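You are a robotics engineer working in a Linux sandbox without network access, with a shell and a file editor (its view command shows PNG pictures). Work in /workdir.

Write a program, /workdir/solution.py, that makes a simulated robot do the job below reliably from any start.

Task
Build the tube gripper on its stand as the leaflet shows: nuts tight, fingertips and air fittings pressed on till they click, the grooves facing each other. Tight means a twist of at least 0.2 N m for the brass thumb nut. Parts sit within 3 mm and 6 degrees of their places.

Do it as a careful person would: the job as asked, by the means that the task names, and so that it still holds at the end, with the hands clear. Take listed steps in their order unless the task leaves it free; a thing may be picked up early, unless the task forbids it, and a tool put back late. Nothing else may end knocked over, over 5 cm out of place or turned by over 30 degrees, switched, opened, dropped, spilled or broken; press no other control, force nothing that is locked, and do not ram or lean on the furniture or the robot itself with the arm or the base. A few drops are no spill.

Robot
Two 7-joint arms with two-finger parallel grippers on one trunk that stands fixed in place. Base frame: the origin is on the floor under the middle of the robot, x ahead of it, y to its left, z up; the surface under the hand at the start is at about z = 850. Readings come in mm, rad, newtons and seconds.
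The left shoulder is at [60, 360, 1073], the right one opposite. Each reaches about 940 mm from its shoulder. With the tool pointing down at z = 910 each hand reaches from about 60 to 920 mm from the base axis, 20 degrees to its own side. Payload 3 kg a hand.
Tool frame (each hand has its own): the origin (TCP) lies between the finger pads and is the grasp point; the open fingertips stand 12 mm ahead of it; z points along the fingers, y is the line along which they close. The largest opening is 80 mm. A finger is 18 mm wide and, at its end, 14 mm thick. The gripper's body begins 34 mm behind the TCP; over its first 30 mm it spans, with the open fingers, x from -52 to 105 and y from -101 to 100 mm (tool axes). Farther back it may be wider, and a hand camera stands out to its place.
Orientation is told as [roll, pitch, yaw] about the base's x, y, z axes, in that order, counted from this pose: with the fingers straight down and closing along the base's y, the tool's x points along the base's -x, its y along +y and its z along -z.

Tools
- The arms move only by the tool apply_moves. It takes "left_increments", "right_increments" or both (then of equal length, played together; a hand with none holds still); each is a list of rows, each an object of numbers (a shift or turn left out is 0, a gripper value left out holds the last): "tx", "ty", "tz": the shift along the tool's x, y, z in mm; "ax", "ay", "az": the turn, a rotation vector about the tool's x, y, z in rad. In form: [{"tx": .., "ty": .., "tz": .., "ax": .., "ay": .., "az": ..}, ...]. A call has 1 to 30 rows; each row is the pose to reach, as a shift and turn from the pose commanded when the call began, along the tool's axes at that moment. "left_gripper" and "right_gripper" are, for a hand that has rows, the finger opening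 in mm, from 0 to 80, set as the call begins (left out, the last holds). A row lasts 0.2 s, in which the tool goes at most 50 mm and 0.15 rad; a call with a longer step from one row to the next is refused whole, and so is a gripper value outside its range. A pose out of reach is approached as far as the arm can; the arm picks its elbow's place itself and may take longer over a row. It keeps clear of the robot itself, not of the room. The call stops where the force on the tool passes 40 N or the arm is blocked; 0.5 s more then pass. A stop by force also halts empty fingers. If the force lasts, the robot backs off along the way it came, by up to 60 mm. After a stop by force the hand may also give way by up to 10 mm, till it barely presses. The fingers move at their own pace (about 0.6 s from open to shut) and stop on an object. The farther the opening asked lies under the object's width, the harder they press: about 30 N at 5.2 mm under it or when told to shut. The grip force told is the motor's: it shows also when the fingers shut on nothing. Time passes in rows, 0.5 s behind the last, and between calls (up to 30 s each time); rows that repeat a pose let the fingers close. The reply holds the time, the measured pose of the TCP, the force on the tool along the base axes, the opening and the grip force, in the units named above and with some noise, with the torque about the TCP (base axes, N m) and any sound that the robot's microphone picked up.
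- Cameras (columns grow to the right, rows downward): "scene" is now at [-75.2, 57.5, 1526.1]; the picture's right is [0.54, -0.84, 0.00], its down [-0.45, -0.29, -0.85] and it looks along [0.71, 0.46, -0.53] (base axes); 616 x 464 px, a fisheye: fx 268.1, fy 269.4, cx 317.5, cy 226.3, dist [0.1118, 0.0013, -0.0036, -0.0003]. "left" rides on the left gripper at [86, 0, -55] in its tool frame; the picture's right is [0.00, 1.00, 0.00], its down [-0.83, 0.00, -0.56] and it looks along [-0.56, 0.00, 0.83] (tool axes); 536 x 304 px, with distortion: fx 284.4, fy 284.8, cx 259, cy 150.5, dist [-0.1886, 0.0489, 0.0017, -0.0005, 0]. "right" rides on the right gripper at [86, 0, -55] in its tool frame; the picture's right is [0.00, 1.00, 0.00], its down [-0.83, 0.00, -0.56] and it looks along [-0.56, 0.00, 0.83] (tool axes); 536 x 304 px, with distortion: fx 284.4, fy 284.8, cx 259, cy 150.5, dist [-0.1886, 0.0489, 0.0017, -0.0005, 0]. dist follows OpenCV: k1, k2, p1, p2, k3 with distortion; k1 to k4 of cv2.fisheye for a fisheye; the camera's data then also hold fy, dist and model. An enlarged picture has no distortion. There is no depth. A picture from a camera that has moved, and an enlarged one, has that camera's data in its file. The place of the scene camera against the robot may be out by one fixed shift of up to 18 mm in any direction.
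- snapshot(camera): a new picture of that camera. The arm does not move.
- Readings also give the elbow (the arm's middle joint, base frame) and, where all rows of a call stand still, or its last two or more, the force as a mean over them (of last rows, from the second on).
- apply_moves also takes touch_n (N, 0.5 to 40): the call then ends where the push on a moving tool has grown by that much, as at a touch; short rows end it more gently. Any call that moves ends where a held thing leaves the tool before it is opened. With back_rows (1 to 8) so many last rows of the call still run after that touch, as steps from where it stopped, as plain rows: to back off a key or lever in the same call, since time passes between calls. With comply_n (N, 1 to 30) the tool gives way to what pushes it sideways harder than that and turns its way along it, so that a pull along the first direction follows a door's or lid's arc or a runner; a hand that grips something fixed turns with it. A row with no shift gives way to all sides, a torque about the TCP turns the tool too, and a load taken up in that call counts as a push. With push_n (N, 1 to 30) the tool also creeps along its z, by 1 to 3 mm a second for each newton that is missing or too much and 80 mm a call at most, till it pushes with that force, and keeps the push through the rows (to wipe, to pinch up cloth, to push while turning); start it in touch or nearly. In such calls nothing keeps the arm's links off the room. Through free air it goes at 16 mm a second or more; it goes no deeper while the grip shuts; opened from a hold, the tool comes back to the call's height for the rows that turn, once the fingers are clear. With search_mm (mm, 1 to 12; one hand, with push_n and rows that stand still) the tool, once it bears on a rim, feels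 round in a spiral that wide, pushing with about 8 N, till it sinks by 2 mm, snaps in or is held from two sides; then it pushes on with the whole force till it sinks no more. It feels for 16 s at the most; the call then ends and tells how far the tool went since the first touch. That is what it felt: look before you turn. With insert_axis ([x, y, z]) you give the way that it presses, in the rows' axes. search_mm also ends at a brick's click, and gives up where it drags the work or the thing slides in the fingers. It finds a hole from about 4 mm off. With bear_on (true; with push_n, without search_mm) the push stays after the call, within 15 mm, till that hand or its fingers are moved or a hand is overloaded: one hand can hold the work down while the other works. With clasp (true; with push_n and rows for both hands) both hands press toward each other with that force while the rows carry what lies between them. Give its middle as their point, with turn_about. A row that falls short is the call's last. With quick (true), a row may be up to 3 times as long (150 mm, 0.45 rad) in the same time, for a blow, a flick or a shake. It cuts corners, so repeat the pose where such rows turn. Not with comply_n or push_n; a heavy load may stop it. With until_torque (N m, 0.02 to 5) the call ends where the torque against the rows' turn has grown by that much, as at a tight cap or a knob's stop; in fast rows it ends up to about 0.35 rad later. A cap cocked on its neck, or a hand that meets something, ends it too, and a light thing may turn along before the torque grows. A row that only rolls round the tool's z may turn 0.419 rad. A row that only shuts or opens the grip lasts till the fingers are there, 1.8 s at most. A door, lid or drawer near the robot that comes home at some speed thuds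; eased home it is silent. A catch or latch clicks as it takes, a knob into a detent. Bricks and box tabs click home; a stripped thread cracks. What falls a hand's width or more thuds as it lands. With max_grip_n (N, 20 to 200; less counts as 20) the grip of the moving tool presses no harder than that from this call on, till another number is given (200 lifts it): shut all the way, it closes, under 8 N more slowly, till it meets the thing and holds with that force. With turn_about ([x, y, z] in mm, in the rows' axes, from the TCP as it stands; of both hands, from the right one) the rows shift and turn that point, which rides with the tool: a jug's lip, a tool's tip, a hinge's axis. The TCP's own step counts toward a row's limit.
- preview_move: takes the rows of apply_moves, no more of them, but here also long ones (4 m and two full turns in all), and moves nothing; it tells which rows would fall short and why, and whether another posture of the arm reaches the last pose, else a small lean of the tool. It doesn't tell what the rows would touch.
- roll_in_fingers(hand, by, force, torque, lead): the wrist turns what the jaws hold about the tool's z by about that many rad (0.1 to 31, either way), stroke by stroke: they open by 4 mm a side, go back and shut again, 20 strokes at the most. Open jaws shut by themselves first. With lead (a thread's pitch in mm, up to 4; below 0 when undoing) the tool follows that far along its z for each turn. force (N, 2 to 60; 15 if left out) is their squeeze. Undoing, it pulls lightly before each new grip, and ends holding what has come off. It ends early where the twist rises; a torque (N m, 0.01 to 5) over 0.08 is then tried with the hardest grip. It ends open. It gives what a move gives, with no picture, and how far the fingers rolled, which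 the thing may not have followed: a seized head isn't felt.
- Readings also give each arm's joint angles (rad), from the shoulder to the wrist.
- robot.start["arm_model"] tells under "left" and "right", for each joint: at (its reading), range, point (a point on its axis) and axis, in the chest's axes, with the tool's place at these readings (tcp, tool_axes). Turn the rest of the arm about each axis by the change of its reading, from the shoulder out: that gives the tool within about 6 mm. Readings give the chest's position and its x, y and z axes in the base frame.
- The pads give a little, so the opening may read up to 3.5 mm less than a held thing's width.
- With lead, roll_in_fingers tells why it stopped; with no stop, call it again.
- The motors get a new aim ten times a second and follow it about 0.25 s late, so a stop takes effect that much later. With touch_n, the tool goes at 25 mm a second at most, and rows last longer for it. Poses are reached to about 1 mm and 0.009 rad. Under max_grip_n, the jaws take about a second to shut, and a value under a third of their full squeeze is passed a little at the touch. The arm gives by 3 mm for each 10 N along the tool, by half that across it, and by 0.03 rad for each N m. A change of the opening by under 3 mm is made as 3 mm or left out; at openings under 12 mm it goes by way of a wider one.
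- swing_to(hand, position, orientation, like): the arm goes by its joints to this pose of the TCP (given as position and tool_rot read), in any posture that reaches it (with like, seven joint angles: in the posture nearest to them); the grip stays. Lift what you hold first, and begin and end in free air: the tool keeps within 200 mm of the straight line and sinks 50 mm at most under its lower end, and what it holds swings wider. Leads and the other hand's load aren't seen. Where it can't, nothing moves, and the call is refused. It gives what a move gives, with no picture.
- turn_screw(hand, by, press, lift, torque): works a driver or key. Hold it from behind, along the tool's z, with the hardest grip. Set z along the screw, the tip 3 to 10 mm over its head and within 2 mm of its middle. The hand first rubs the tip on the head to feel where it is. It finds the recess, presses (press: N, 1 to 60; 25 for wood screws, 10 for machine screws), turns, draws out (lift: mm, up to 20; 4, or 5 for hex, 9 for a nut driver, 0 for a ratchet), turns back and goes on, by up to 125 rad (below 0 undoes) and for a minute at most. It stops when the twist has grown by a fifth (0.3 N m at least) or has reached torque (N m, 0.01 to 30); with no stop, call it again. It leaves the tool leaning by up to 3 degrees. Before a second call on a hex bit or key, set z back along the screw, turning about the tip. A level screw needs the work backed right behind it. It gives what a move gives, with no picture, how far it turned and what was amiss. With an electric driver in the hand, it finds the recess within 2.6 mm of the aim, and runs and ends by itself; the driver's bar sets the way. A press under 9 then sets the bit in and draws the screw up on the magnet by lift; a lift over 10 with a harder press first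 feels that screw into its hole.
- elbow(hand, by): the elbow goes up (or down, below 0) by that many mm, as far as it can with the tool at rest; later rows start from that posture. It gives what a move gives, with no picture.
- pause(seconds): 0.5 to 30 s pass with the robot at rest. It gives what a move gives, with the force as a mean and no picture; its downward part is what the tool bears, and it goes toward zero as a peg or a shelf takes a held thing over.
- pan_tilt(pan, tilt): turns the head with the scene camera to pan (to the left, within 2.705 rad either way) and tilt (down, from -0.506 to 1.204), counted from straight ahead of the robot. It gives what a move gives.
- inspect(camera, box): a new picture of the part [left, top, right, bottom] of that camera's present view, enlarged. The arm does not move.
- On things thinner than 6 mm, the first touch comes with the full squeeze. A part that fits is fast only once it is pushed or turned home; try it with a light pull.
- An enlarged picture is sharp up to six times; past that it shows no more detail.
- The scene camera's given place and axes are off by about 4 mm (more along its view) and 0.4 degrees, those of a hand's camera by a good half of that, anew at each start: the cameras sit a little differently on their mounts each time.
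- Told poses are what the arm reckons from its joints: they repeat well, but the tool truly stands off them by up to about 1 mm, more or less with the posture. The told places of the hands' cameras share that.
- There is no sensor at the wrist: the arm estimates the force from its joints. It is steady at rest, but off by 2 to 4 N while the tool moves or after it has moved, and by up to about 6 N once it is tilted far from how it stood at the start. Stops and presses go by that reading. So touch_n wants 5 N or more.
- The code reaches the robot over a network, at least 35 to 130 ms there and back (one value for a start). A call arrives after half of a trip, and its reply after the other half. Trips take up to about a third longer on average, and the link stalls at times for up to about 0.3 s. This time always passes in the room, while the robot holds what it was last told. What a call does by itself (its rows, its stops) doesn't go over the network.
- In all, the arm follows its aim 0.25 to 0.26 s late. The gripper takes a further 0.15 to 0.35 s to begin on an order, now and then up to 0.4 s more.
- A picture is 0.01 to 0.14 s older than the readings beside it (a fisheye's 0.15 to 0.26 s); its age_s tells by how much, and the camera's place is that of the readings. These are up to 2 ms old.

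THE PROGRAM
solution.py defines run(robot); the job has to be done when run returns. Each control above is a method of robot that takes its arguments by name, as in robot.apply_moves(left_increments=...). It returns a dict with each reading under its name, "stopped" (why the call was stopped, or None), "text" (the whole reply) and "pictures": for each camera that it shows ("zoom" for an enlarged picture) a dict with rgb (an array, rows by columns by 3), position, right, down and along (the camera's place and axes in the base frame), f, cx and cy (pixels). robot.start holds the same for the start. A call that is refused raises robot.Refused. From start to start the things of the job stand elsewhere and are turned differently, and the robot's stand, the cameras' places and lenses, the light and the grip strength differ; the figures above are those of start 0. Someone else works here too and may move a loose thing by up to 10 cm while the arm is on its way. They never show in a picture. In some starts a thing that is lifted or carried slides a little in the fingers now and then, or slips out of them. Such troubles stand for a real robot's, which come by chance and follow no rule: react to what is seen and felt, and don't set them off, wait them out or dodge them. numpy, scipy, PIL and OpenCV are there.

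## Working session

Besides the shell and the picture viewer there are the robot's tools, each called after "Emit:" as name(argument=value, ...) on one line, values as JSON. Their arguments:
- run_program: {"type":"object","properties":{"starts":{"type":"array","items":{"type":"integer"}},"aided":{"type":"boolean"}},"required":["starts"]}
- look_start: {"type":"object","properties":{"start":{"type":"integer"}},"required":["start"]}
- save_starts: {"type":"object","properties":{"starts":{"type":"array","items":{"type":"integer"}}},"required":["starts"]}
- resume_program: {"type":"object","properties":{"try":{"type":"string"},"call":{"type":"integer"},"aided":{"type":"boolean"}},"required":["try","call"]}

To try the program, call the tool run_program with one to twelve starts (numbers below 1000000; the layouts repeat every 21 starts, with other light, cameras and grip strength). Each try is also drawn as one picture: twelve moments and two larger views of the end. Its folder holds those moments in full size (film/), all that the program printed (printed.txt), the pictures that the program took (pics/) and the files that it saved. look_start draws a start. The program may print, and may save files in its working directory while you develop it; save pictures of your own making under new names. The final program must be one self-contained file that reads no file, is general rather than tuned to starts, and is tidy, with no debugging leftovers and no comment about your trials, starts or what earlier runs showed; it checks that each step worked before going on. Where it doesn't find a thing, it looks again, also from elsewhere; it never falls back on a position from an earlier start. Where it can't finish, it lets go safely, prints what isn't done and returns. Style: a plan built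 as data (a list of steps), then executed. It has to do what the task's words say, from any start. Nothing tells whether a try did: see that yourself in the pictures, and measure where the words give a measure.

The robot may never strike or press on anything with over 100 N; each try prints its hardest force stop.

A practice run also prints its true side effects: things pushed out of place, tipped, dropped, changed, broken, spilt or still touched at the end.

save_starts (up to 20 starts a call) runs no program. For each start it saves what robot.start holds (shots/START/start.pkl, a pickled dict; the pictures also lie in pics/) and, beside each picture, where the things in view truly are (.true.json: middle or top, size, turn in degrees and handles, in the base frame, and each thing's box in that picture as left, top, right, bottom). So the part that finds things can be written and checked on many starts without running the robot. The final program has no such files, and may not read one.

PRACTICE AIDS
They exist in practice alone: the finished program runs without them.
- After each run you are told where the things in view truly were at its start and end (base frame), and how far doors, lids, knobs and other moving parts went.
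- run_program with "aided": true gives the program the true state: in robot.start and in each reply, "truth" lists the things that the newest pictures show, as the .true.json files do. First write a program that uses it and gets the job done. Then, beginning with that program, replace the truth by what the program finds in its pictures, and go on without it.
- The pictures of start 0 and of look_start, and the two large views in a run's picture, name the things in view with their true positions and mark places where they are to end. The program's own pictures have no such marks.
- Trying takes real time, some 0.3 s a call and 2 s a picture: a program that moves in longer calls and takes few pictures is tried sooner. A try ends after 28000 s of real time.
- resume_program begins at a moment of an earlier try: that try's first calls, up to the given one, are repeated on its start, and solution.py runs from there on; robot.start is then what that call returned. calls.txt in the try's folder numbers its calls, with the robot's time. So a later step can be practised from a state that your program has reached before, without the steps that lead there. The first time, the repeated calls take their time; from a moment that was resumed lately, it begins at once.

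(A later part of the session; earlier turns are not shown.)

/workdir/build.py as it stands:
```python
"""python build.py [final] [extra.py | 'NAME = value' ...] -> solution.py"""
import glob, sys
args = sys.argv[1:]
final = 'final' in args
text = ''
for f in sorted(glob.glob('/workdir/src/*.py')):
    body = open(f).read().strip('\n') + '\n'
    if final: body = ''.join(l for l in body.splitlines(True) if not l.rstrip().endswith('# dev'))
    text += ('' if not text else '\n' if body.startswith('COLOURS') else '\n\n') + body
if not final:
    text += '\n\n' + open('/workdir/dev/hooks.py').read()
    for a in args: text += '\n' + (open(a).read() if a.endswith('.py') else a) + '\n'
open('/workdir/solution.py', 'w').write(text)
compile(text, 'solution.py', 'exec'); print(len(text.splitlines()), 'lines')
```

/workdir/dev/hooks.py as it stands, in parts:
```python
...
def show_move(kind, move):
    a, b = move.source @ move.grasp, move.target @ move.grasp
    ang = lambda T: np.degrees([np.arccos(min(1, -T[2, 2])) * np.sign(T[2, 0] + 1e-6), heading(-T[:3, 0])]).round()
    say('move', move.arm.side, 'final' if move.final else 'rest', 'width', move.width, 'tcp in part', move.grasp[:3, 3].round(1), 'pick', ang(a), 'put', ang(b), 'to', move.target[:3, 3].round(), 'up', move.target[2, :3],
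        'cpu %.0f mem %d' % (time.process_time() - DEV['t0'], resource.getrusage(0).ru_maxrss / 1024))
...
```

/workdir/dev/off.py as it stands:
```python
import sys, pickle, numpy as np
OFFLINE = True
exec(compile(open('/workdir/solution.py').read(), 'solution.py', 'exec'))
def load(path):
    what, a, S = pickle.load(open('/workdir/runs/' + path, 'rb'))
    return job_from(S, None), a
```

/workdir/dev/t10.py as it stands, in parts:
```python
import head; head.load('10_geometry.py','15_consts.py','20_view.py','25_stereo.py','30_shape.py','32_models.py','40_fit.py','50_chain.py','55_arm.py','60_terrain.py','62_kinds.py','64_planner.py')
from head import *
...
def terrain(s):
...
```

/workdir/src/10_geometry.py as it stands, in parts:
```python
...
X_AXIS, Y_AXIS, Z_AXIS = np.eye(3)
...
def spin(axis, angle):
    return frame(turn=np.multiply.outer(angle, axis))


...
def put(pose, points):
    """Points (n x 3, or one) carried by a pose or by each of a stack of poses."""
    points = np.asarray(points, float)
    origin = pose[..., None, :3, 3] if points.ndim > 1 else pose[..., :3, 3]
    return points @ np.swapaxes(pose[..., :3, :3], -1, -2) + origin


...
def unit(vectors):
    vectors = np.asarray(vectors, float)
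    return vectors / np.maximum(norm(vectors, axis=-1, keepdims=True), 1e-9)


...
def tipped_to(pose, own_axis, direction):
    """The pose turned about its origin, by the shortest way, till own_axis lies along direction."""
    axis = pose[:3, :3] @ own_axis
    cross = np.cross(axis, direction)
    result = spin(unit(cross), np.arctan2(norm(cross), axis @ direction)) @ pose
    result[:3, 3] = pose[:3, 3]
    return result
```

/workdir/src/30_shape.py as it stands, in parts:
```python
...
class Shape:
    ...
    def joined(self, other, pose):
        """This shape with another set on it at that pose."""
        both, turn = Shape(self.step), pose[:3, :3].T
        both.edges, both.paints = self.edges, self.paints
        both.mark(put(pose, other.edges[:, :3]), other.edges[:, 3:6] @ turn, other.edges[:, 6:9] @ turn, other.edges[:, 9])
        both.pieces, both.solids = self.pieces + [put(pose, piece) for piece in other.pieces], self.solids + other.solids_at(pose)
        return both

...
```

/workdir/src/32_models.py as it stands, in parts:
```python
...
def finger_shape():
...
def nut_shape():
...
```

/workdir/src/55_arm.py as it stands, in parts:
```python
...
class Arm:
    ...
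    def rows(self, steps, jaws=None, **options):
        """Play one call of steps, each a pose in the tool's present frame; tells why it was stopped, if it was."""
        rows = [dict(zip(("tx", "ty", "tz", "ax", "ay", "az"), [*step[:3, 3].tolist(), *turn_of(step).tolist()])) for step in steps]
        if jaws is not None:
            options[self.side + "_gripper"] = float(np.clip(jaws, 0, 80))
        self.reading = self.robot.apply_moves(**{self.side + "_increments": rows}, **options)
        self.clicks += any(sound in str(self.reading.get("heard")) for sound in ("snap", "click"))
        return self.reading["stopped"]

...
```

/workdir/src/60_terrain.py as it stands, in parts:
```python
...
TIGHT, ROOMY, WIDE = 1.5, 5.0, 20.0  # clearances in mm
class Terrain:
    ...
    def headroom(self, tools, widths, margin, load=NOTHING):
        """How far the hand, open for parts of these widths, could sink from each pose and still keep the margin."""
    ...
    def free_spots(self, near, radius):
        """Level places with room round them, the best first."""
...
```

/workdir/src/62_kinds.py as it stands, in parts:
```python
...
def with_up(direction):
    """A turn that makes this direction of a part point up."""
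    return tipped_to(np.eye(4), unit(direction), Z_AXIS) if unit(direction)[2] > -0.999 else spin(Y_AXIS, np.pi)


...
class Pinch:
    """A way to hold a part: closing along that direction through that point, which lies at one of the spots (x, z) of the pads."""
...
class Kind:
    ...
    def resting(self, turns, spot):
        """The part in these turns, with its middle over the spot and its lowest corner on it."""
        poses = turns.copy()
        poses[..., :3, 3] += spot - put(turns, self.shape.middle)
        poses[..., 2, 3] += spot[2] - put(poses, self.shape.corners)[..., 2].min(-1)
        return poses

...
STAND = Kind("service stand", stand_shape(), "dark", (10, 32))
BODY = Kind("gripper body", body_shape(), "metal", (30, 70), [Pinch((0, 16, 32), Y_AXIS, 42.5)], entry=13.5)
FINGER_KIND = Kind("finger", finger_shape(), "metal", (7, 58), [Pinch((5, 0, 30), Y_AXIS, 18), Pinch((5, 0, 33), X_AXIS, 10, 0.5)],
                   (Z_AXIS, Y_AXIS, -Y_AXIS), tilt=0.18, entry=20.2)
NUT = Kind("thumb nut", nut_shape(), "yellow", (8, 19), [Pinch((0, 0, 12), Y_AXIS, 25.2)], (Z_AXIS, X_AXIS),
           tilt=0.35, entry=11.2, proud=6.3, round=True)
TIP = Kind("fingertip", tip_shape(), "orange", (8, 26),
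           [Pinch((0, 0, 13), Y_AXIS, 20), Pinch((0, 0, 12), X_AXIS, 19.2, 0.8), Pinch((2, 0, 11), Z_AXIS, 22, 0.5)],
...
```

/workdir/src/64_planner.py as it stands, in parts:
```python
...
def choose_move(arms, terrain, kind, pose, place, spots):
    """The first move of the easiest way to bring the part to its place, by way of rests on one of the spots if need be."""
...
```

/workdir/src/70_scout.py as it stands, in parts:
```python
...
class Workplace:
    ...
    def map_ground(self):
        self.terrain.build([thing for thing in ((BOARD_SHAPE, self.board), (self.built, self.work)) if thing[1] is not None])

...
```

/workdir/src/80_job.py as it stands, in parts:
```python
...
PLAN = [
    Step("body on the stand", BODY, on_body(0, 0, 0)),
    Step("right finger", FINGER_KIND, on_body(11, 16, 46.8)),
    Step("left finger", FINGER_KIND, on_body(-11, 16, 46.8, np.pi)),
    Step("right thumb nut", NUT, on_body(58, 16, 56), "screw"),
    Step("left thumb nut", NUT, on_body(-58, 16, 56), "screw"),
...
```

View /workdir/start0/pics/000_scene.png

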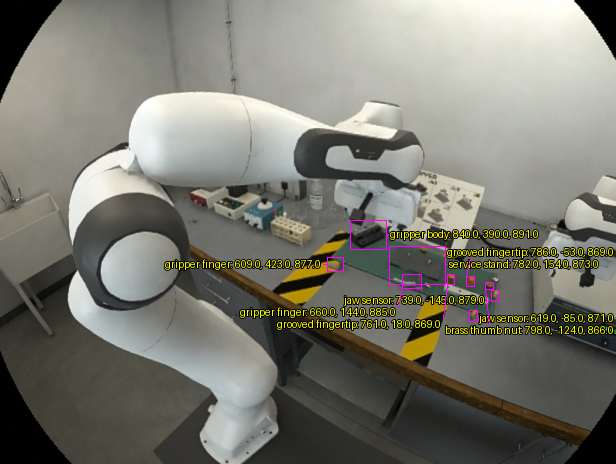

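```bash
cd /workdir; cat src/20_view.py src/30_shape.py src/32_models.py src/40_fit.py
```

```text
# ---------------------------------------------------------------- pictures

class View:
    """A picture without distortion, its camera's pose, and the solids (the hand's own fingers) that hide part of it."""

    def __init__(self, picture, correction=np.eye(4), blinds=()):
        self.pose = from_axes(picture["right"], picture["down"], picture["along"], picture["position"]) @ correction
        self.focal, self.centre = picture["f"], np.array([picture["cx"], picture["cy"]])
        self.size = np.array(picture["rgb"].shape[1::-1])
        self.image = cv2.GaussianBlur(np.uint8(picture["rgb"]), (0, 0), 0.7)
        self.blinds = blinds

    @property
    def eye(self):
        return self.pose[:3, 3]

    def pixels(self, points):
        local = (points - self.eye) @ self.pose[:3, :3]
        return self.focal * local[..., :2] / np.maximum(local[..., 2:], 1) + self.centre

    def scale(self, points):
        """Pixels to the millimetre at these points."""
        return self.focal / np.maximum((points - self.eye) @ self.pose[:3, 2], 1)

    def rays(self, pixels):
        return (pixels - self.centre) / self.focal @ self.pose[:3, :2].T + self.pose[:3, 2]

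    def on_level(self, pixels, height):
        rays = self.rays(pixels)
        return self.eye + rays * ((height - self.eye[2]) / rays[..., 2])[..., None]

    def shows(self, points):
        pixels = self.pixels(points)
        return ((pixels > 4) & (pixels < self.size - 5)).all(-1) & ~hidden(points, self.eye, self.blinds)

    def colours(self, pixels):
        if not len(pixels):
            return np.zeros(pixels.shape[:-1] + (3,), np.float32)
        grid = pixels.astype(np.float32).reshape(len(pixels), -1, 2)
        found = cv2.remap(self.image, grid, None, cv2.INTER_LINEAR, borderMode=cv2.BORDER_REPLICATE)
        return np.float32(found).reshape(pixels.shape[:-1] + (3,))


def hull(corners):
    """The planes (outward normal, offset) of the convex solid round these corners."""
    planes = ConvexHull(corners).equations
    return planes[np.unique(planes.round(3), axis=0, return_index=True)[1]]


def hidden(points, eye, solids):
    """Which points the eye cannot see because one of the convex solids is in the way; both may be stacked."""
    result = np.zeros(points.shape[:-1], bool)
    for planes in solids:
        here = points @ planes[:, :3].T + planes[:, 3] + 0.1
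        there = (eye @ planes[:, :3].T + planes[:, 3] + 0.1)[..., None, :]
        cut = here / (here - there + 1e-9)
        enters = np.where(here > 0, np.where(there < 0, cut, 2), 0).max(-1)
        leaves = np.where((there > 0) & (here <= 0), cut, 1).min(-1)
        result |= enters < leaves
    return result


def coloured(rgb, name):
    """Which of these colours go by that name."""
    if not rgb.size:
        return np.zeros(rgb.shape[:-1], bool)
    hsv = cv2.cvtColor(np.float32(rgb).reshape(-1, 1, 3) / 255, cv2.COLOR_RGB2HSV).reshape(rgb.shape)
    low, high = COLOURS[name]
    return ((hsv >= low) & (hsv <= high)).all(-1)
# ---------------------------------------------------------------- shapes

class Shape:
    """A thing's edges, its colours and the convex solids that it is made of.

    An edge is sampled every step mm, as rows of: point, piece of edge, outward direction of a fillet, radius of a fillet or rod.
    """

    def __init__(self, step):
        self.step, self.edges = step, np.zeros((0, 10))
        self.paints, self.pieces, self.solids = [], [], []

    def mark(self, points, pieces, outward=(0, 0, 0), radius=0.0):
        rows = np.zeros((len(points), 10))
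        rows[:, :3], rows[:, 3:6], rows[:, 6:9], rows[:, 9] = points, pieces, outward, radius
        self.edges = np.vstack([self.edges, rows])

    def line(self, start, end, trim=0.6, outward=(0, 0, 0), radius=0.0):
        way = np.subtract(end, start)
        length = norm(way) - 2 * trim
        count = max(1, round(length / self.step))
        self.mark(start + np.outer(trim + length * (np.arange(count) + 0.5) / count, unit(way)), unit(way) * length / count, outward, radius)

    def ring(self, x, y, z, radius):
        spokes = circle(max(8, round(2 * np.pi * radius / self.step)))
        self.mark(radius * spokes + (x, y, z), np.cross(Z_AXIS, spokes) * 2 * np.pi * radius / len(spokes))

    def rim(self, outline, z, trim=0.6):
        for start, end in zip(outline, outline[1:] + outline[:1]):
            self.line((*start, z), (*end, z), trim)

    def solid(self, corners):
        self.pieces.append(np.array(corners, float))
        self.solids.append(hull(corners))

    def block(self, xs, ys, zs, fillet=0.0, corner=0.0, bottom=False):
        """A box whose upright edges are rounded by corner, and its top and bottom edges by fillet."""
        middle, half = np.mean([xs, ys, zs], 1), np.ptp([xs, ys, zs], 1) / 2
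        for way, a, b in product(np.eye(3), (-1, 1), (-1, 1)):
            outward = a * np.roll(way, 1) + b * np.roll(way, 2)
            radius, trim = (corner, fillet) if way[2] else (fillet, corner)
            if bottom or outward[2] >= 0:
                axis = middle + outward * (half - radius)
                self.line(axis - way * half, axis + way * half, trim + 0.5, unit(outward), radius)
        self.solid(middle + (half - 0.3 * np.array([corner, corner, fillet])) * list(product((-1, 1), repeat=3)))

    def rod(self, x, y, zs, radius, rims=(), colour=None):
        for end in rims:
            self.ring(x, y, zs[end], radius)
        for side in (-1, 1):
            self.line((x, y, zs[0]), (x, y, zs[1]), 0.2, radius=side * radius)
        self.solid(np.vstack([radius * circle(12) + (x, y, z) for z in zs]))
        if colour:
            self.paints.append((colour, radius * circle(12) + (x, y, np.mean(zs))))

    def joined(self, other, pose):
        """This shape with another set on it at that pose."""
        both, turn = Shape(self.step), pose[:3, :3].T
        both.edges, both.paints = self.edges, self.paints
        both.mark(put(pose, other.edges[:, :3]), other.edges[:, 3:6] @ turn, other.edges[:, 6:9] @ turn, other.edges[:, 9])
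        both.pieces, both.solids = self.pieces + [put(pose, piece) for piece in other.pieces], self.solids + other.solids_at(pose)
        return both

    def solids_at(self, pose):
        return [planes @ inv(pose) for planes in self.solids]

    @cached_property
    def corners(self):
        return np.vstack(self.pieces)

    @cached_property
    def middle(self):
        return (self.corners.min(0) + self.corners.max(0)) / 2

    @cached_property
    def radius(self):
        return norm(self.corners - self.middle, axis=1).max()

    def outline(self, eye):
        """The edge points as seen from the eye (or from each of a stack), the piece of edge at each, and which of them show."""
        axis, pieces, outward, radius = np.hsplit(self.edges, [3, 6, 9])
        across = np.cross(unit(pieces), eye[..., None, :] - axis)
        near = np.minimum(np.abs(radius) / np.maximum(norm(across, axis=-1, keepdims=True), 1e-6), 1)
        side = np.sign((across * outward).sum(-1, keepdims=True) + 1e-6 * radius)
        grazed = near * unit(np.cross(across, pieces)) + side * np.sqrt(1 - near ** 2) * unit(across)
        on_fillet = (grazed * outward).sum(-1, keepdims=True) >= 0.707 * norm(outward, axis=1, keepdims=True)
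        points = axis + np.abs(radius) * np.where(on_fillet, grazed, outward)
        return points, pieces, ~hidden(points, eye, self.solids)


def circle(count):
    angles = np.arange(count) * 2 * np.pi / count
    return np.column_stack([np.cos(angles), np.sin(angles), np.zeros(count)])
def board_shape():
    shape = Shape(10)
    shape.block((-125, 125), (-310, 310), (-8, 0))
    shape.step = 3
    shape.block((-79, -48.5), (-282, -122), (0, 12), corner=2)
    for y, radius in ((-135, 4.3), (-179, 4.3), (-223, 6.3), (-267, 6.3)):
        shape.ring(-64, y, 12, radius)
    return shape


def stand_shape():
    shape = Shape(4)
    shape.block((-95, 95), (-57.5, 57.5), (0, 16.5), fillet=2.5, corner=2.5)
    shape.step = 1.5
    for x, radius in ((-42, 4), (42, 6)):
        shape.rod(x, 12.5, (16.5, 28.3), radius)
        shape.ring(x, 12.5, 30, radius - 1.5)
    return shape


def body_shape():
    shape = Shape(4)
    shape.block((-72, 72), (-38, 38), (0, 19), corner=4, bottom=True)
    shape.block((-72, 72), (-5, 37.5), (19, 39.3), fillet=1.2, corner=1.2)
    for side in (-1, 1):
        shape.step = 3
        shape.block((8.2 * side, 68.1 * side), (5.05, 26.95), (41, 46.8))
        shape.step = 1.8
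        shape.rod(58 * side, 16, (46.8, 66), 3)
        shape.ring(58 * side, 16, 67, 1.95)
        shape.rod(32 * side, 16, (46.8, 52.8), 2)
        shape.ring(18 * side, -26, 19, 4.1)
        shape.ring(54 * side, -26, 19, 6.15)
    shape.paints.append(("dark", np.array(list(product((-66, -36, 0, 36, 66), (-30, -18), (19,))))))
    return shape


def finger_shape():
    shape = Shape(2)
    shape.block((0, 56), (-9.05, 9.05), (0, 9), corner=2, bottom=True)
    shape.block((0, 10), (-8.9, 8.9), (9, 42.2), fillet=0.6, corner=0.6)
    shape.block((2.5, 7.5), (-5, 5), (42.2, 52.8))
    shape.block((3.7, 6.3), (-3.8, 3.8), (52.8, 54))
    for (x, radius), z in product(((21, 2.2), (47, 3.2)), (0, 9)):
        shape.ring(x, 0, z, radius)
    return shape


def tip_shape():
    shape = Shape(1.5)
    outline = [(9.6, -10), (-9.6, -10), (-9.6, -6), (-3.8, 0), (-9.6, 6), (-9.6, 10), (9.6, 10)]
    shape.rim(outline, 0)
    shape.rim(outline, 22)
    shape.rim([(0.2, -5.2), (5.6, -5.2), (5.6, 5.2), (0.2, 5.2)], 0)
    for corner in outline:
        shape.line((*corner, 0), (*corner, 22))
    for side in (-1, 1):
        shape.solid([(x, side * y, z) for x, y in ((9.6, -1), (9.6, 10), (-9.6, 10), (-9.6, 6), (-2.8, -1)) for z in (0, 22)])
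    shape.paints.append(("orange", np.array([(4, 10, 11), (4, -10, 11), (9.6, 0, 11), (-9.6, 8, 11), (-9.6, -8, 11), (4, 0, 22), (-3, 7, 0), (-3, -7, 0)])))
    return shape


def nut_shape():
    shape = Shape(1.5)
    shape.rod(0, 0, (4, 16), 12.6, rims=(0, 1))
    shape.rod(0, 0, (0, 4), 7, rims=(0,))
    shape.ring(0, 0, 16, 3.2)
    shape.ring(0, 0, 0, 3.2)
    shape.paints.append(("yellow", np.vstack([radius * circle(8) + (0, 0, z) for radius, z in ((9.5, 4), (12.6, 10), (9.5, 16))])))
    return shape


def fitting_shape():
    shape = Shape(1.2)
    shape.rod(0, 0, (1.2, 10), 4, colour="yellow")
    shape.ring(0, 0, 0, 3.1)
    shape.solid(np.vstack([3 * circle(6) + (0, 0, z) for z in (0, 1.2)]))
    shape.rod(0, 0, (10, 23.6), 7, rims=(0, 1))
    shape.rod(0, 0, (24, 28), 6.2, rims=(1,), colour="blue")
    shape.paints.append(("blue", 5 * circle(8) + (0, 0, 28)))
    return shape


def sensor_shape():
    shape = Shape(1.5)
    shape.rod(0, 0, (1.2, 22), 6)
    shape.ring(0, 0, 3.2, 6)
    shape.solid(np.vstack([4.8 * circle(12) + (0, 0, z) for z in (0, 1.2)]))
    shape.rod(0, 0, (22, 37), 6.85, rims=(0,), colour="yellow")
    shape.rod(0, 0, (38, 43), 4, rims=(1,), colour="yellow")
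    return shape


def pads_shape(gap):
    """The hand's own pads and fingers, in the tool's frame."""
    shape = Shape(1)
    for side in (-1, 1):
        face, inner, seam, back = (side * (gap / 2 + depth) for depth in (0.5, 3, 9.0, 14))
        shape.solid(list(product((-9, 9), (face, back), (-6, 9.1))))
        shape.solid([(x, side * (gap / 2 + y), z) for x in (-10.5, 10.5) for y, z in ((10, -7), (15, -7), (25, -23), (25, -34), (12, -34))])
        shape.line((9, seam, -6), (9, seam, 9.1), 1.5)
        for x, z in ((9, 9.1), (9, -6), (-9, -6)):
            shape.line((x, inner, z), (x, seam, z))
    return shape
# ---------------------------------------------------------------- finding a shape's pose in pictures

FINE = (2, 1.3, 0.9, 0.6, 0.5, 0.4)  # reaches for a pose that is nearly known


@dataclass
class Fit:
    pose: np.ndarray
    share: float
    score: float
    colour: float

    @property
    def sure(self):
        return self.share > 0.55 and self.colour > 0.45


def edge_matches(shape, pose, view, reach):
    """For each edge point in sight: the point, its sideways direction, how far off (mm) the picture's edge lies, how sure that is, and its length."""
    points, pieces, shown = shape.outline(put(inv(pose), view.eye))
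    points, pieces = put(pose, points[shown]), pieces[shown] @ pose[:3, :3].T
    shown = view.shows(points)
    points, pieces = points[shown], pieces[shown]
    pixels, scale = view.pixels(points), view.scale(points)
    run = view.pixels(points + pieces / 2) - view.pixels(points - pieces / 2)
    ahead = unit(run)
    across = ahead[:, ::-1] * (-1, 1)
    steps = np.arange(-reach - 1, reach + 1.1, 0.5)
    grid = pixels[:, None, None] + steps[:, None, None] * across[:, None, None] + np.array([[-1.5], [0], [1.5]]) * ahead[:, None, None]
    strips = np.sqrt(view.colours(grid) + 15) * 22
    profile = strips.mean(2)
    slope = norm(profile[:, 2:] - profile[:, :-2], axis=-1)
    slope = np.maximum(slope - norm(strips[:, 1:-1, 2] - strips[:, 1:-1, 0], axis=-1) * 0.4, 0)
    peaks = (slope[:, 1:-1] >= slope[:, :-2]) & (slope[:, 1:-1] > slope[:, 2:])
    merit = peaks * slope[:, 1:-1] / (slope[:, 1:-1] + 12) * np.exp(-(steps[2:-2] / reach) ** 2 * 1.4)
    best, index = merit.argmax(1) + 1, np.arange(len(points))
    before, at, after = (slope[index, best + step] for step in (-1, 0, 1))
    offset = steps[1:-1][best] + np.clip(0.25 * (before - after) / np.minimum(before - 2 * at + after, -1e-6), -0.3, 0.3)
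    depthward = -(across * (pixels - view.centre)).sum(1) / view.focal
    sideways = np.column_stack([across, depthward]) @ view.pose[:3, :3].T
    sure = np.clip((at - 1.5) / 4, 0, 1) * (merit.max(1) > 0)
    return points, sideways, offset / scale, sure, norm(run, axis=1) / scale, scale


def refine(shape, pose, views, slack=(8, 8, 8, 0.3, 0.3, 0.3), reaches=(3, 2, 1.3, 0.9, 0.6, 0.5), axes=np.eye(3)):
    """The pose at which the shape's edges lie on those in the views.

    slack: how far the given pose may be off, in mm and rad along and about the axes; reaches: how far (mm) each round looks for edges.
    """
    middle, change = shape.middle, np.zeros(6)
    stiffness = np.diag(1 / np.square(slack))
    for reach in reaches:
        pivot = put(pose, middle)
        found = [edge_matches(shape, pose, view, float(np.clip(round(reach * view.scale(pivot)), 2, 30))) for view in views]
        points, sideways, offset, sure, length, scale = map(np.concatenate, zip(*found))
        jacobian = np.hstack([sideways @ axes, np.cross(points - pivot, sideways) @ axes])
        spread = np.maximum(0.3 * reach, 0.6 / scale)
        step = np.zeros(6)
        for _ in range(4):
            weight = 0.1 * sure * length / (spread ** 2 + (offset - jacobian @ step) ** 2)
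            step = np.linalg.solve((jacobian.T * weight) @ jacobian + stiffness, (jacobian.T * weight) @ offset - stiffness @ change)
        change += step
        pose = frame(pivot + axes @ step[:3], axes @ step[3:]) @ moved(pose, -pivot)
    return pose


def evidence(shape, pose, views):
    """How well the views bear the pose out: the share of edge found, the found less the missing length (mm a view), and the share of right colours."""
    found = [edge_matches(shape, pose, view, 4.0) for view in views]
    _, _, offset, sure, length, scale = map(np.concatenate, zip(*found))
    support = sure * np.exp(-(offset / (0.25 + 0.8 / scale)) ** 2)
    right = [np.zeros(0)]
    for view, (name, spots) in product(views, shape.paints):
        spots = put(pose, spots[~hidden(spots, put(inv(pose), view.eye), shape.solids)])
        right.append(coloured(view.colours(view.pixels(spots[view.shows(spots)])), name))
    right = np.concatenate(right)
    return support @ length / max(length.sum(), 1), (support - 0.4) @ length / len(views), (right.sum() + 0.5) / (len(right) + 0.5)


def likely_poses(shape, poses, view, span, count):
    """Those of the poses whose outlines match the view best when each may slide by up to span on its level."""
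    poses = poses.copy()
    middle = put(poses, shape.middle).mean(0)
    grain = shape.radius / 24
    zoom, shift = 1 / (grain * view.scale(middle)), int(span / grain) + 1
    half = 40 + shift
    origin = view.pixels(middle) - half / zoom
    image = cv2.GaussianBlur(np.sqrt(np.float32(view.image) + 15) * 22, (0, 0), 0.45 / zoom)
    image = cv2.warpAffine(image, np.column_stack([zoom * np.eye(2), -zoom * origin]), (2 * half, 2 * half), borderMode=cv2.BORDER_REPLICATE)
    slopes = np.stack([cv2.Sobel(image, -1, 1, 0), cv2.Sobel(image, -1, 0, 1)], -1) / 8
    whole = np.square(slopes).sum((2, 3)) + 1e-6
    maps = []
    for across in circle(24)[:12, :2]:
        part = np.square(slopes @ across).sum(2)
        answer = np.float32((part / whole) ** 5 * part / (part + 6))
        answer = cv2.GaussianBlur(cv2.dilate(answer, np.ones((2, 2))), (0, 0), 0.9)
        maps.append(answer - 0.6 * cv2.blur(answer, (15, 15)) - 0.15)
    windows = sliding_window_view(np.float32(maps), (2 * shift + 1,) * 2, axis=(1, 2))
    scores = []
    for some in np.array_split(poses, len(poses) // 100 + 1):
        points, pieces, shown = shape.outline(put(inv(some), view.eye))
        pixels = view.pixels(put(some, points))
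        runs = view.pixels(put(some, points + pieces)) - pixels
        bins = np.round(np.arctan2(runs[..., 0], -runs[..., 1]) * 12 / np.pi).astype(int) % 12
        cells = np.clip(np.round((pixels - origin) * zoom).astype(int) - shift, 0, windows.shape[1] - 1)
        for pose, seen, length, way, cell in zip(some, shown, np.float32(norm(runs, axis=-1)), bins, cells):
            table = np.tensordot(length[seen], windows[way[seen], cell[seen, 1], cell[seen, 0]], 1)
            scores.append(table.max())
            slide = np.array(np.unravel_index(table.argmax(), table.shape))[::-1] - shift
            centre = put(pose, shape.middle)
            pose[:3, 3] += view.on_level(view.pixels(centre) + slide / zoom, centre[2]) - centre
    return poses[np.argsort(scores)[::-1][:count]]


def best_fit(shape, guesses, views, **options):
    """The best of the fits that start from these guesses."""
    poses = [refine(shape, guess, views, **options) for guess in guesses]
    return max((Fit(pose, *evidence(shape, pose, views)) for pose in poses), key=lambda fit: fit.score * min(1, fit.colour / 0.5))


def nudged(shape, pose, shifts=(), turns=()):
    """The pose, and the poses got by each of these shifts and turns about the shape's middle, either way."""
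    pivot = put(pose, shape.middle)
    steps = [frame(pivot + side * np.array(shift)) for shift in shifts for side in (-1, 1)]
    steps += [frame(pivot, side * np.array(turn)) for turn in turns for side in (-1, 1)]
    return [pose] + [step @ moved(pose, -pivot) for step in steps]
```

```bash
cd /workdir; cat src/25_stereo.py src/50_chain.py; ls runs; cat dev/e.sh dev/ed.py; grep -rn "heard" runs/020*/printed.txt runs/019*/log.txt runs/018*/* 2>/dev/null | head -5
```

```text
def cloud_of(views, near, far):
    """Points and colours on the edges seen in the first view, by a sweep of planes from near to far through all views."""
    main, others = views[0], views[1:]
    corners = np.float32([(0, 0), (1, 0), (1, 1), (0, 1)]) * main.size

    def detail(view):
        tone = np.log(np.float32(view.image) + 25)
        return tone - cv2.GaussianBlur(tone, (0, 0), 2.5)

    def energy(image):
        return cv2.transform(image * image, np.ones((1, 3)))

    own = detail(main)
    strength = cv2.blur(energy(own), (7, 7))
    rows, columns = np.nonzero(energy(own) > np.maximum(2e-3, 0.8 * strength))
    base = max(norm(view.eye - main.eye) for view in others)
    nearness = np.arange(1 / far, 1 / near, 0.6 / (base * main.focal))
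    costs = np.zeros((len(nearness), len(rows)), np.float32)
    for view in others:
        other = detail(view)
        for cost, depth in zip(costs, 1 / nearness):
            warp = cv2.getPerspectiveTransform(np.float32(corners), np.float32(view.pixels(main.eye + depth * main.rays(corners))))
            seen = cv2.warpPerspective(other, warp, tuple(main.size), flags=cv2.INTER_LINEAR | cv2.WARP_INVERSE_MAP)
            cost += np.minimum(cv2.blur(energy(seen - own), (7, 7))[rows, columns] / (strength[rows, columns] + 4e-4), 1) / len(others)
    best, index = np.clip(costs.argmin(0), 1, len(nearness) - 2), np.arange(len(rows))
    before, at, after = (costs[best + step, index] for step in (-1, 0, 1))
    costs[np.clip(best + np.arange(-3, 4)[:, None], 0, len(nearness) - 1), index] = 1
    sure = (at < 0.2) & (at < 0.5 * costs.min(0) - 0.02) & (at < before) & (at < after)
    level = best + 0.5 * (before - after) / np.maximum(before - 2 * at + after, 1e-6)
    points = main.eye + main.rays(np.column_stack([columns, rows])) / np.interp(level, np.arange(len(nearness)), nearness)[:, None]
    sure &= main.shows(points) & (points[:, 2] > TABLE - 10)
    for reach, least, among in ((5, 6, sure), (20, 30, points[:, 2] > TABLE + 80)):
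        among = among & sure
        sure[among] = cKDTree(points[sure]).query_ball_point(points[among], reach / main.scale(points[among]), return_length=True) >= least
    return points[sure], main.image[rows[sure], columns[sure]]
# ---------------------------------------------------------------- arm kinematics

class Chain:
    """One arm's joints, from the model that the robot tells at the start."""

    REST = np.array([0.0, 0.1, 0.0, 2.0, 0.0, 1.1, 0.0])
    PULL = np.array([0.3, 0.0, 1.0, 0.0, 0.15, 0.0, 0.0])
    BENT_ELBOW, BENT_WRIST = 0.35, -0.3

    def __init__(self, model, chest):
        self.at = np.array(model["at"])
        self.low, self.high = np.array(model["range"]).T
        self.low[[3, 5]] = self.BENT_ELBOW, self.BENT_WRIST
        self.points = put(chest, model["point"])
        self.axes = unit(model["axis"]) @ chest[:3, :3].T
        self.tool = chest @ from_axes(*model["tool_axes"], model["tcp"])
        self.shoulder = self.points[0]
        self.crosses = np.cross(np.eye(3), self.axes[:, None])

    def forward(self, angles):
        """Tool poses, joint points and joint axes for a stack of joint angles."""
        carry = np.tile(np.eye(4), (len(angles), 1, 1))
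        points, axes = [], []
        for joint, cross in enumerate(self.crosses):
            points.append(put(carry, self.points[joint]))
            axes.append(carry[:, :3, :3] @ self.axes[joint])
            change = (angles[:, joint] - self.at[joint])[:, None, None]
            step = np.tile(np.eye(4), (len(angles), 1, 1))
            step[:, :3, :3] += np.sin(change) * cross + (1 - np.cos(change)) * (cross @ cross)
            step[:, :3, 3] = self.points[joint] - step[:, :3, :3] @ self.points[joint]
            carry = carry @ step
        return carry @ self.tool, np.stack(points, 1), np.stack(axes, 1)

    def wrist(self, angles):
        """Points along the wrist and forearm for a stack of joint angles."""
        points = self.forward(angles)[1]
        return np.stack([points[:, 5], 0.7 * points[:, 5] + 0.3 * points[:, 3], 0.4 * points[:, 5] + 0.6 * points[:, 3]], 1)

    def solve(self, targets):
        """Elbow-up joint angles for a stack of tool poses, and their room to the joint limits (< 0: out of reach)."""
        angles = np.tile(self.REST, (len(targets), 1))
        away = targets[:, :3, 3] - self.shoulder
        angles[:, 0] = np.arctan2(away[:, 1], away[:, 0]) * self.axes[0, 2]
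        for _ in range(24):
            tools, points, axes = self.forward(angles)
            twist = np.swapaxes(tools[:, :3, :3], 1, 2) @ targets[:, :3, :3]
            twist = np.arctan2(twist[:, 1, 0] - twist[:, 0, 1], twist[:, 0, 0] + twist[:, 1, 1])
            angles[:, 6] += twist * np.sign((axes[:, 6] * tools[:, :3, 2]).sum(1))
            error = np.hstack([(targets - tools)[:, :3, 3] / 300, np.cross(tools[:, :3, 2], targets[:, :3, 2])])
            jacobian = np.concatenate([np.cross(axes, tools[:, None, :3, 3] - points) / 300, axes], 2)
            pull = 0.4 * self.PULL * (self.REST - angles)
            gram = np.swapaxes(jacobian, 1, 2) @ jacobian + 1e-3 * np.eye(6)
            rest = error - (pull[:, None] @ jacobian)[:, 0]
            step = pull + (jacobian @ np.linalg.solve(gram, rest[..., None]))[..., 0]
            angles += step / np.maximum(1, np.abs(step).max(1, keepdims=True) / 0.4)
            angles[:, :6] = np.clip(angles[:, :6], self.low[:6], self.high[:6])
        middle = (self.low[6] + self.high[6]) / 2
        angles[:, 6] = (angles[:, 6] - middle + np.pi) % (2 * np.pi) - np.pi + middle
        room = np.minimum(angles - self.low, self.high - angles).min(1)
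        return angles, np.where(norm(error, axis=1) < 0.02, room, -1.0)
002_start1
003_start4
004_start4
005_start4
006_start4
007_start13
007_start18
007_start7
007_start9
008_start0
008_start1
008_start10
008_start11
008_start12
008_start15
008_start16
008_start17
008_start2
008_start5
008_start6
008_start8
009_start6
010_start0
011_start0
012_start0
013_start2
013_start3
014_start2
015_start2
016_start2
017_start2
018_start2
019_start2
020_start2
#!/bin/bash
# runs an edit script from stdin with sub/span at hand
cd /workdir/dev && { echo 'from ed import *'; cat; } | python -
def sub(f,a,b):
    s=open('/workdir/src/'+f).read(); assert s.count(a)==1,(f,a,s.count(a)); open('/workdir/src/'+f,'w').write(s.replace(a,b))
def span(f,a,b,new):
    s=open('/workdir/src/'+f).read(); i=s.index(a); j=s.index(b,i) if b else len(s); open('/workdir/src/'+f,'w').write(s[:i]+new+s[j:])
runs/018_start2/solution.py:1434:                if line.startswith(('sound', 'heard', 'microphone')): say('SOUND', line)
```

```bash
cd /workdir; dev/e.sh <<'EOF'
sub('62_kinds.py', '''FINGER_KIND = Kind("finger", finger_shape(), "metal", (7, 58), [Pinch((5, 0, 30), Y_AXIS, 18), Pinch((5, 0, 33), X_AXIS, 10, 0.5)],
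                   (Z_AXIS, Y_AXIS, -Y_AXIS), tilt=0.18, entry=20.2)
NUT = Kind("thumb nut", nut_shape(), "yellow", (8, 19), [Pinch((0, 0, 12), Y_AXIS, 25.2)], (Z_AXIS, X_AXIS),
           tilt=0.35, entry=11.2, proud=6.3, round=True)''', '''FINGER_KIND = Kind("finger", finger_shape(), "metal", (7, 58),
                   [Pinch((5, 0, 30), Y_AXIS, 18), Pinch((5, 0, 33), X_AXIS, 10, 0.5), Pinch((34, 0, 4.5), Y_AXIS, 18, 4, ((0, 4),))],
                   (Z_AXIS, Y_AXIS, -Y_AXIS), tilt=0.18, entry=20.2)
NUT = Kind("thumb nut", nut_shape(), "yellow", (8, 19), [Pinch((0, 0, 12), Y_AXIS, 25.2), Pinch((0, 0, 9), Y_AXIS, 25.2, 1)],
           (Z_AXIS, X_AXIS), tilt=0.35, entry=11.2, proud=6.3, round=True)''')
EOF
python build.py; ls runs/019_start2/state; cat > /tmp/t1.py <<'EOF'
exec(open('/workdir/dev/off.py').read())
import glob
job,a=load('019_start2/state/0623_step.pkl')
spot=next(job.terrain.free_spots(put(job.board,(-205,0,0))*(1,0,1),40)); print(spot)
from copy import copy
full=job.built
def built_to(n):
    b=STAND.shape
    for s in PLAN[:n]: b=b.joined(s.kind.shape,s.place)
    job.built=b; job.map_ground()
for idx,ups in ((3,[-Z_AXIS,X_AXIS]),(1,[X_AXIS,-X_AXIS,Y_AXIS])):
    built_to(idx); step=PLAN[idx]; kind=step.kind
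    for up in ups:
        pose=kind.resting(spin(Z_AXIS,0.7)@with_up(up),spot); print(kind.name,up)
        for k in range(5):
            spots=job.terrain.free_spots(put(job.board,(-205,0,0))*(1,0,1),kind.shape.radius)
            m=choose_move(job.arms,job.terrain,kind,pose,job.work@step.place,islice(spots,3))
            if m is None: print('none');break
            show_move(kind,m)
            if m.final: break
            u=max(kind.rests,key=lambda r:(m.target[:3,:3]@r)[2]) if not kind.round else None
            if kind.round:
                z=m.target[:3,2]; pose=tipped_to(m.target,Z_AXIS,Z_AXIS if z[2]>0.7 else unit(z*(1,1,0)))
            else: pose=tipped_to(m.target,u,Z_AXIS)
            pose=kind.resting(pose,np.append(put(pose,kind.shape.middle)[:2],spot[2]))
EOF
cd /workdir && python /tmp/t1.py
```

```text
1673 lines
0338_step.pkl
0396_over.pkl
0530_step.pkl
0562_over.pkl
0576_step.pkl
0609_over.pkl
0623_step.pkl
[431.99  50.   850.  ]
thumb nut [-0. -0. -1.]
   0     0s move right rest width 25.2 tcp in part [ 0.2  0.  -0.8] pick [-25. 115.] put [ 45. 135.] to [427.  25. 867.] up [ 0.94  0.   -0.34] cpu 2 mem 134
   0     0s move right rest width 25.2 tcp in part [ 5.2  0.  15. ] pick [-30. 135.] put [40. 30.] to [434.  21. 852.] up [0.34 0.   0.94] cpu 4 mem 134
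   0     0s move right final width 25.2 tcp in part [-0.  0. 14.] pick [ 0. 45.] put [ 0. 42.] to [684.  84. 931.] up [-0.  0.  1.] cpu 5 mem 134
thumb nut [1. 0. 0.]
   0     0s move left rest width 25.2 tcp in part [-4.2  0.  16.2] pick [  45. -140.] put [ -25. -150.] to [434.  21. 852.] up [-0.34  0.    0.94] cpu 6 mem 134
   0     0s move right final width 25.2 tcp in part [-0.  0. 14.] pick [ 0. 45.] put [ 0. 42.] to [684.  84. 931.] up [-0.  0.  1.] cpu 7 mem 134
finger [1. 0. 0.]
none
finger [-1. -0. -0.]
   0     0s move left rest width 18 tcp in part [ 3.5  0.  31.3] pick [ -40. -140.] put [ 40. -45.] to [455.  27. 860.] up [-0.18  0.    0.98] cpu 17 mem 141
   0     0s move left final width 18 tcp in part [ 5.  0. 32.] pick [  0. 135.] put [ -0. -93.] to [687. 130. 921.] up [ 0. -0.  1.] cpu 17 mem 141
finger [0. 1. 0.]
   0     0s move right rest width 10 tcp in part [ 5.   8.2 36.8] pick [-25. 130.] put [ 55. -45.] to [455.  66. 852.] up [0.   0.18 0.98] cpu 20 mem 141
   0     0s move left final width 18 tcp in part [ 5.  0. 32.] pick [   0. -135.] put [ -0. -93.] to [687. 130. 921.] up [ 0. -0.  1.] cpu 20 mem 141
```

```bash
cd /workdir; dev/e.sh <<'EOF'
sub('62_kinds.py', "Pinch((34, 0, 4.5), Y_AXIS, 18, 4, ((0, 4),))]", "Pinch((9, 0, 9), Y_AXIS, 18, 4, ((0, 9),))]")
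EOF
python build.py; python /tmp/t1.py 2>&1 | tail -12
```

```text
1673 lines
   0     0s move right final width 25.2 tcp in part [-0.  0. 14.] pick [ 0. 45.] put [ 0. 42.] to [684.  84. 931.] up [-0.  0.  1.] cpu 5 mem 134
thumb nut [1. 0. 0.]
   0     0s move left rest width 25.2 tcp in part [-4.2  0.  16.2] pick [  45. -140.] put [ -25. -150.] to [434.  21. 852.] up [-0.34  0.    0.94] cpu 6 mem 134
   0     0s move right final width 25.2 tcp in part [-0.  0. 14.] pick [ 0. 45.] put [ 0. 42.] to [684.  84. 931.] up [-0.  0.  1.] cpu 7 mem 134
finger [1. 0. 0.]
none
finger [-1. -0. -0.]
   0     0s move left rest width 18 tcp in part [ 3.5  0.  31.3] pick [ -40. -140.] put [ 40. -45.] to [455.  27. 860.] up [-0.18  0.    0.98] cpu 18 mem 144
   0     0s move left final width 18 tcp in part [ 5.  0. 32.] pick [  0. 135.] put [ -0. -93.] to [687. 130. 921.] up [ 0. -0.  1.] cpu 18 mem 144
finger [0. 1. 0.]
   0     0s move right rest width 10 tcp in part [ 5.   8.2 36.8] pick [-25. 130.] put [ 55. -45.] to [455.  66. 852.] up [0.   0.18 0.98] cpu 20 mem 144
   0     0s move left final width 18 tcp in part [ 5.  0. 32.] pick [   0. -135.] put [ -0. -93.] to [687. 130. 921.] up [ 0. -0.  1.] cpu 20 mem 144
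```

```bash
cd /workdir; cat > /tmp/t2.py <<'EOF'
exec(open('/workdir/dev/off.py').read())
job,a=load('019_start2/state/0623_step.pkl')
spot=next(job.terrain.free_spots(put(job.board,(-205,0,0))*(1,0,1),40))
k=FINGER_KIND
G,W,D=k.grasps
sel=D>4
print(sel.sum(), np.degrees(np.arctan2(G[sel,0,2],G[sel,2,2])).round())
for up in (X_AXIS,Z_AXIS):
    pose=k.resting(spin(Z_AXIS,0.7)@with_up(up),spot)
    print(pose[2], job.terrain.headroom(pose@G[sel],W[sel],TIGHT))
EOF
python /tmp/t2.py
```

```text
120 [ -50.  -45.  -40.  -35.  -30.  -25.  -20.  -15.  -10.   -5.   -0.    5.   10.   15.   20.   25.   30.   35.   40.   45.   50.   55.   60.   65.   70.   75.   80.   85.   90.   95.  100.  105.  110.
  115.  120.  125.  130.  135.  140.  145.  150.  155.  160.  165.  170.  175.  180. -175. -170. -165. -160. -155. -150. -145. -140. -135. -130. -125. -120. -100.   90.   85.   80.   75.   70.   65.
   60.   55.   50.   45.   40.   35.   30.   25.   20.   15.   10.    5.    0.   -5.  -10.  -15.  -20.  -25.  -30.  -35.  -40.  -45.  -50. -100. -120. -125. -130. -135. -140. -145. -150. -155. -160.
 -165. -170. -175. -180.  175.  170.  165.  160.  155.  150.  145.  140.  135.  130.  125.  120.  115.  110.  105.  100.   95.]
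[  1.     0.     0.   849.82] [ -28.23  -34.24  -38.13  -42.11  -46.17  -50.26  -54.36  -58.44  -62.46  -66.39  -83.2   -80.7   -97.41 -113.53 -112.85 -127.42 -144.15 -163.72 -179.41 -189.5  -186.3  -191.69 -189.77 -194.38
 -197.48 -199.04 -199.05 -197.51 -194.43 -197.51 -199.05 -199.04 -197.48 -194.38 -189.77 -183.68 -176.16 -167.26 -157.05 -145.61 -137.19 -134.43 -130.6  -125.75 -119.91 -113.12 -105.43  -98.47
  -90.74  -82.27  -73.14  -63.43  -53.19  -42.52  -31.49  -20.89  -11.17   -1.34    0.97    3.55 -194.43 -197.51 -199.05 -199.04 -197.48 -194.38 -189.77 -191.69 -186.3  -189.5  -179.41 -163.72
 -144.15 -134.43 -130.6  -125.75 -119.91 -113.12 -111.37 -113.81 -108.53  -99.33  -91.82  -84.35  -72.63  -60.46  -49.08  -41.81  -31.58    3.55    0.97    0.45   -0.01   -0.42   -0.75   -5.91
  -12.46  -18.89  -25.14  -31.16  -36.92  -42.35  -47.43  -56.61  -73.32  -89.44 -104.84 -119.41 -133.04 -145.61 -157.05 -167.26 -176.16 -183.68 -189.77 -194.38 -197.48 -199.04 -199.05 -197.51]
[  0.   0.   1. 850.] [-164.88 -175.09 -175.98 -183.5  -189.59 -194.2  -197.3  -198.86 -198.87 -197.33 -194.25 -197.33 -198.87 -198.86 -197.3  -194.2  -189.59 -183.5  -175.98 -167.08 -156.87 -145.43 -137.01 -134.25
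 -130.42 -125.57 -119.73 -112.94 -105.25  -98.29  -90.56  -82.09  -72.96  -63.25  -53.01  -42.34  -31.31  -20.71  -10.99   -1.16    1.15    1.73    2.35    3.02    3.73    4.48    5.25    4.48
    3.73    3.02    2.35    1.73    1.15    0.63    0.17   -6.11  -15.33  -22.57  -30.02  -60.84  -47.25  -56.43  -73.14  -89.26 -104.66 -119.23 -132.86 -145.43 -156.87 -167.08 -175.98 -183.5
 -189.59 -194.2  -197.3  -198.86 -198.87 -197.33 -194.25 -197.33 -198.87 -198.86 -197.3  -194.2  -189.59 -183.5  -175.98 -175.09 -164.88  -90.56  -60.92  -49.48  -38.41  -25.95  -14.45   -2.85
    1.15    1.73    2.35    3.02    3.73    4.48    5.25    4.48    3.73    3.02    2.35    1.73    1.15    0.63    0.17   -0.24   -0.57   -5.73  -12.28  -18.71  -24.96  -30.98  -36.74  -42.17]
```

```bash
cd /workdir; dev/e.sh <<'EOF'
sub('62_kinds.py', "Pinch((9, 0, 9), Y_AXIS, 18, 4, ((0, 9),))]", "Pinch((10, 0, 10), Y_AXIS, 18, 4, ((0, 9),))]")
EOF
python build.py; python /tmp/t1.py 2>&1 | tail -11 | head -6; df -h /workdir | tail -1; du -sh runs
```

```text
1673 lines
   0     0s move left rest width 25.2 tcp in part [-4.2  0.  16.2] pick [  45. -140.] put [ -25. -150.] to [434.  21. 852.] up [-0.34  0.    0.94] cpu 7 mem 134
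   0     0s move right final width 25.2 tcp in part [-0.  0. 14.] pick [ 0. 45.] put [ 0. 42.] to [684.  84. 931.] up [-0.  0.  1.] cpu 7 mem 134
finger [1. 0. 0.]
   0     0s move left rest width 18 tcp in part [15.8  0.  16.9] pick [  50. -140.] put [ -30. -135.] to [416.  34. 850.] up [0.18 0.   0.98] cpu 10 mem 139
   0     0s move left final width 18 tcp in part [ 5.  0. 32.] pick [ 0. 45.] put [ -0. -93.] to [687. 130. 921.] up [ 0. -0.  1.] cpu 10 mem 139
finger [-1. -0. -0.]
/dev/vda        252G  3.2G   78G   4% /
1.7G	runs
```

```bash
cd /workdir; grep -rhn -i "heard\|snap\|click" runs/0{18,19,20}*/*.txt | cut -c1-300 | head; ls runs/020_start2
```

```text
297:297 478.4 s snapshot
299:299 490.5 s snapshot
305:305 508.1 s snapshot
311:311 526.5 s snapshot
317:317 545.8 s snapshot
323:323 568.4 s snapshot
329:329 583.7 s snapshot
338:338 597.4 s snapshot
343:343 604.3 s snapshot
348:348 611.3 s snapshot
calls.txt
film
film.png
pics
printed.txt
solution.py
```

```bash
cd /workdir; grep -rn -i "heard" runs/*/*.txt | cut -c1-300 | head; cat runs/020_start2/printed.txt | cut -c1-400 | head -30; ls runs/018_start2 runs/019_start2
```

```text
runs/013_start3/printed.txt:47: 193   274s SOUND heard: thud
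runs/019_start2/printed.txt:67: 573   875s SOUND heard: snap
runs/019_start2/printed.txt:105: 620   956s SOUND heard: snap
 211   487s open -0.07 0.01
 221   498s shut -0.08 0.02 83.0
 231   508s 2.46 80.0 0.0 -0.07 [-0.07 -0.05 -0.04 -0.07 -0.04 -0.09 -0.1  -0.09]
 241   518s 5.44 80.0 0.09 0.04 [0.09 0.04 0.05 0.01 0.03 0.04 0.03 0.03]
 251   528s 8.48 80.0 0.12 0.07 [0.09 0.12 0.1  0.03 0.05 0.12 0.03 0.04]
 261   538s 11.29 80.0 0.02 -0.01 [-0.03  0.02  0.   -0.05 -0.04 -0.01  0.02 -0.03]
 271   549s 13.98 79.0 0.0 -0.03 [-0.01 -0.05 -0.01  0.01 -0.02 -0.06 -0.05 -0.06]
 281   559s 16.56 77.0 0.04 -0.05 [-0.03 -0.04 -0.01 -0.04 -0.05 -0.1  -0.04 -0.1 ]
 291   569s 19.54 75.0 0.17 0.07 [0.14 0.14 0.08 0.01 0.04 0.06 0.06 0.05]
 301   579s 22.69 72.0 0.16 0.09 [0.12 0.09 0.09 0.12 0.08 0.09 0.05 0.07]
 311   589s 25.27 71.0 0.11 -0.0 [ 0.05  0.03  0.   -0.02 -0.04 -0.01 -0.02 -0.01]
 321   599s 28.08 68.0 0.26 0.07 [0.14 0.05 0.05 0.14 0.05 0.05 0.01 0.08]
 331   609s 31.0 65.0 0.32 0.23 [0.28 0.25 0.21 0.26 0.21 0.17 0.18 0.26]
 341   619s 33.58 64.0 0.38 0.19 [0.23 0.24 0.19 0.19 0.18 0.16 0.18 0.17]
 351   630s open 0.01 0.01 64.0
 361   641s shut 0.14 0.01 64.0
 371   651s 32.14 64.0 -0.03 0.12 [0.1  0.15 0.13 0.12 0.1  0.13 0.15 0.09]
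 381   661s 30.08 64.0 -0.08 0.02 [-0.03 -0.03 -0.02  0.11  0.04  0.03  0.04  0.05]
 391   671s 27.79 65.0 -0.17 -0.07 [-0.08 -0.12 -0.13 -0.1  -0.06 -0.04 -0.02 -0.04]
 401   681s 25.78 67.0 -0.29 -0.1 [-0.15 -0.07 -0.2  -0.09 -0.09 -0.04 -0.12 -0.06]
 411   691s 23.49 69.0 -0.17 -0.11 [-0.24 -0.08 -0.22 -0.09 -0.09 -0.05 -0.07 -0.02]
runs/018_start2:
calls.txt
film
film.png
pics
printed.txt
solution.py

runs/019_start2:
calls.txt
film
film.png
fits
pics
printed.txt
solution.py
state
terrain_0709.png
terrain_0781.png
```

```bash
cd /workdir; dev/e.sh <<'EOF'
sub('55_arm.py', '''sound in str(self.reading.get("heard")) for''', '''sound in self.reading["text"].partition("heard:")[2] for''')
EOF
python build.py
```

```text
1673 lines
```

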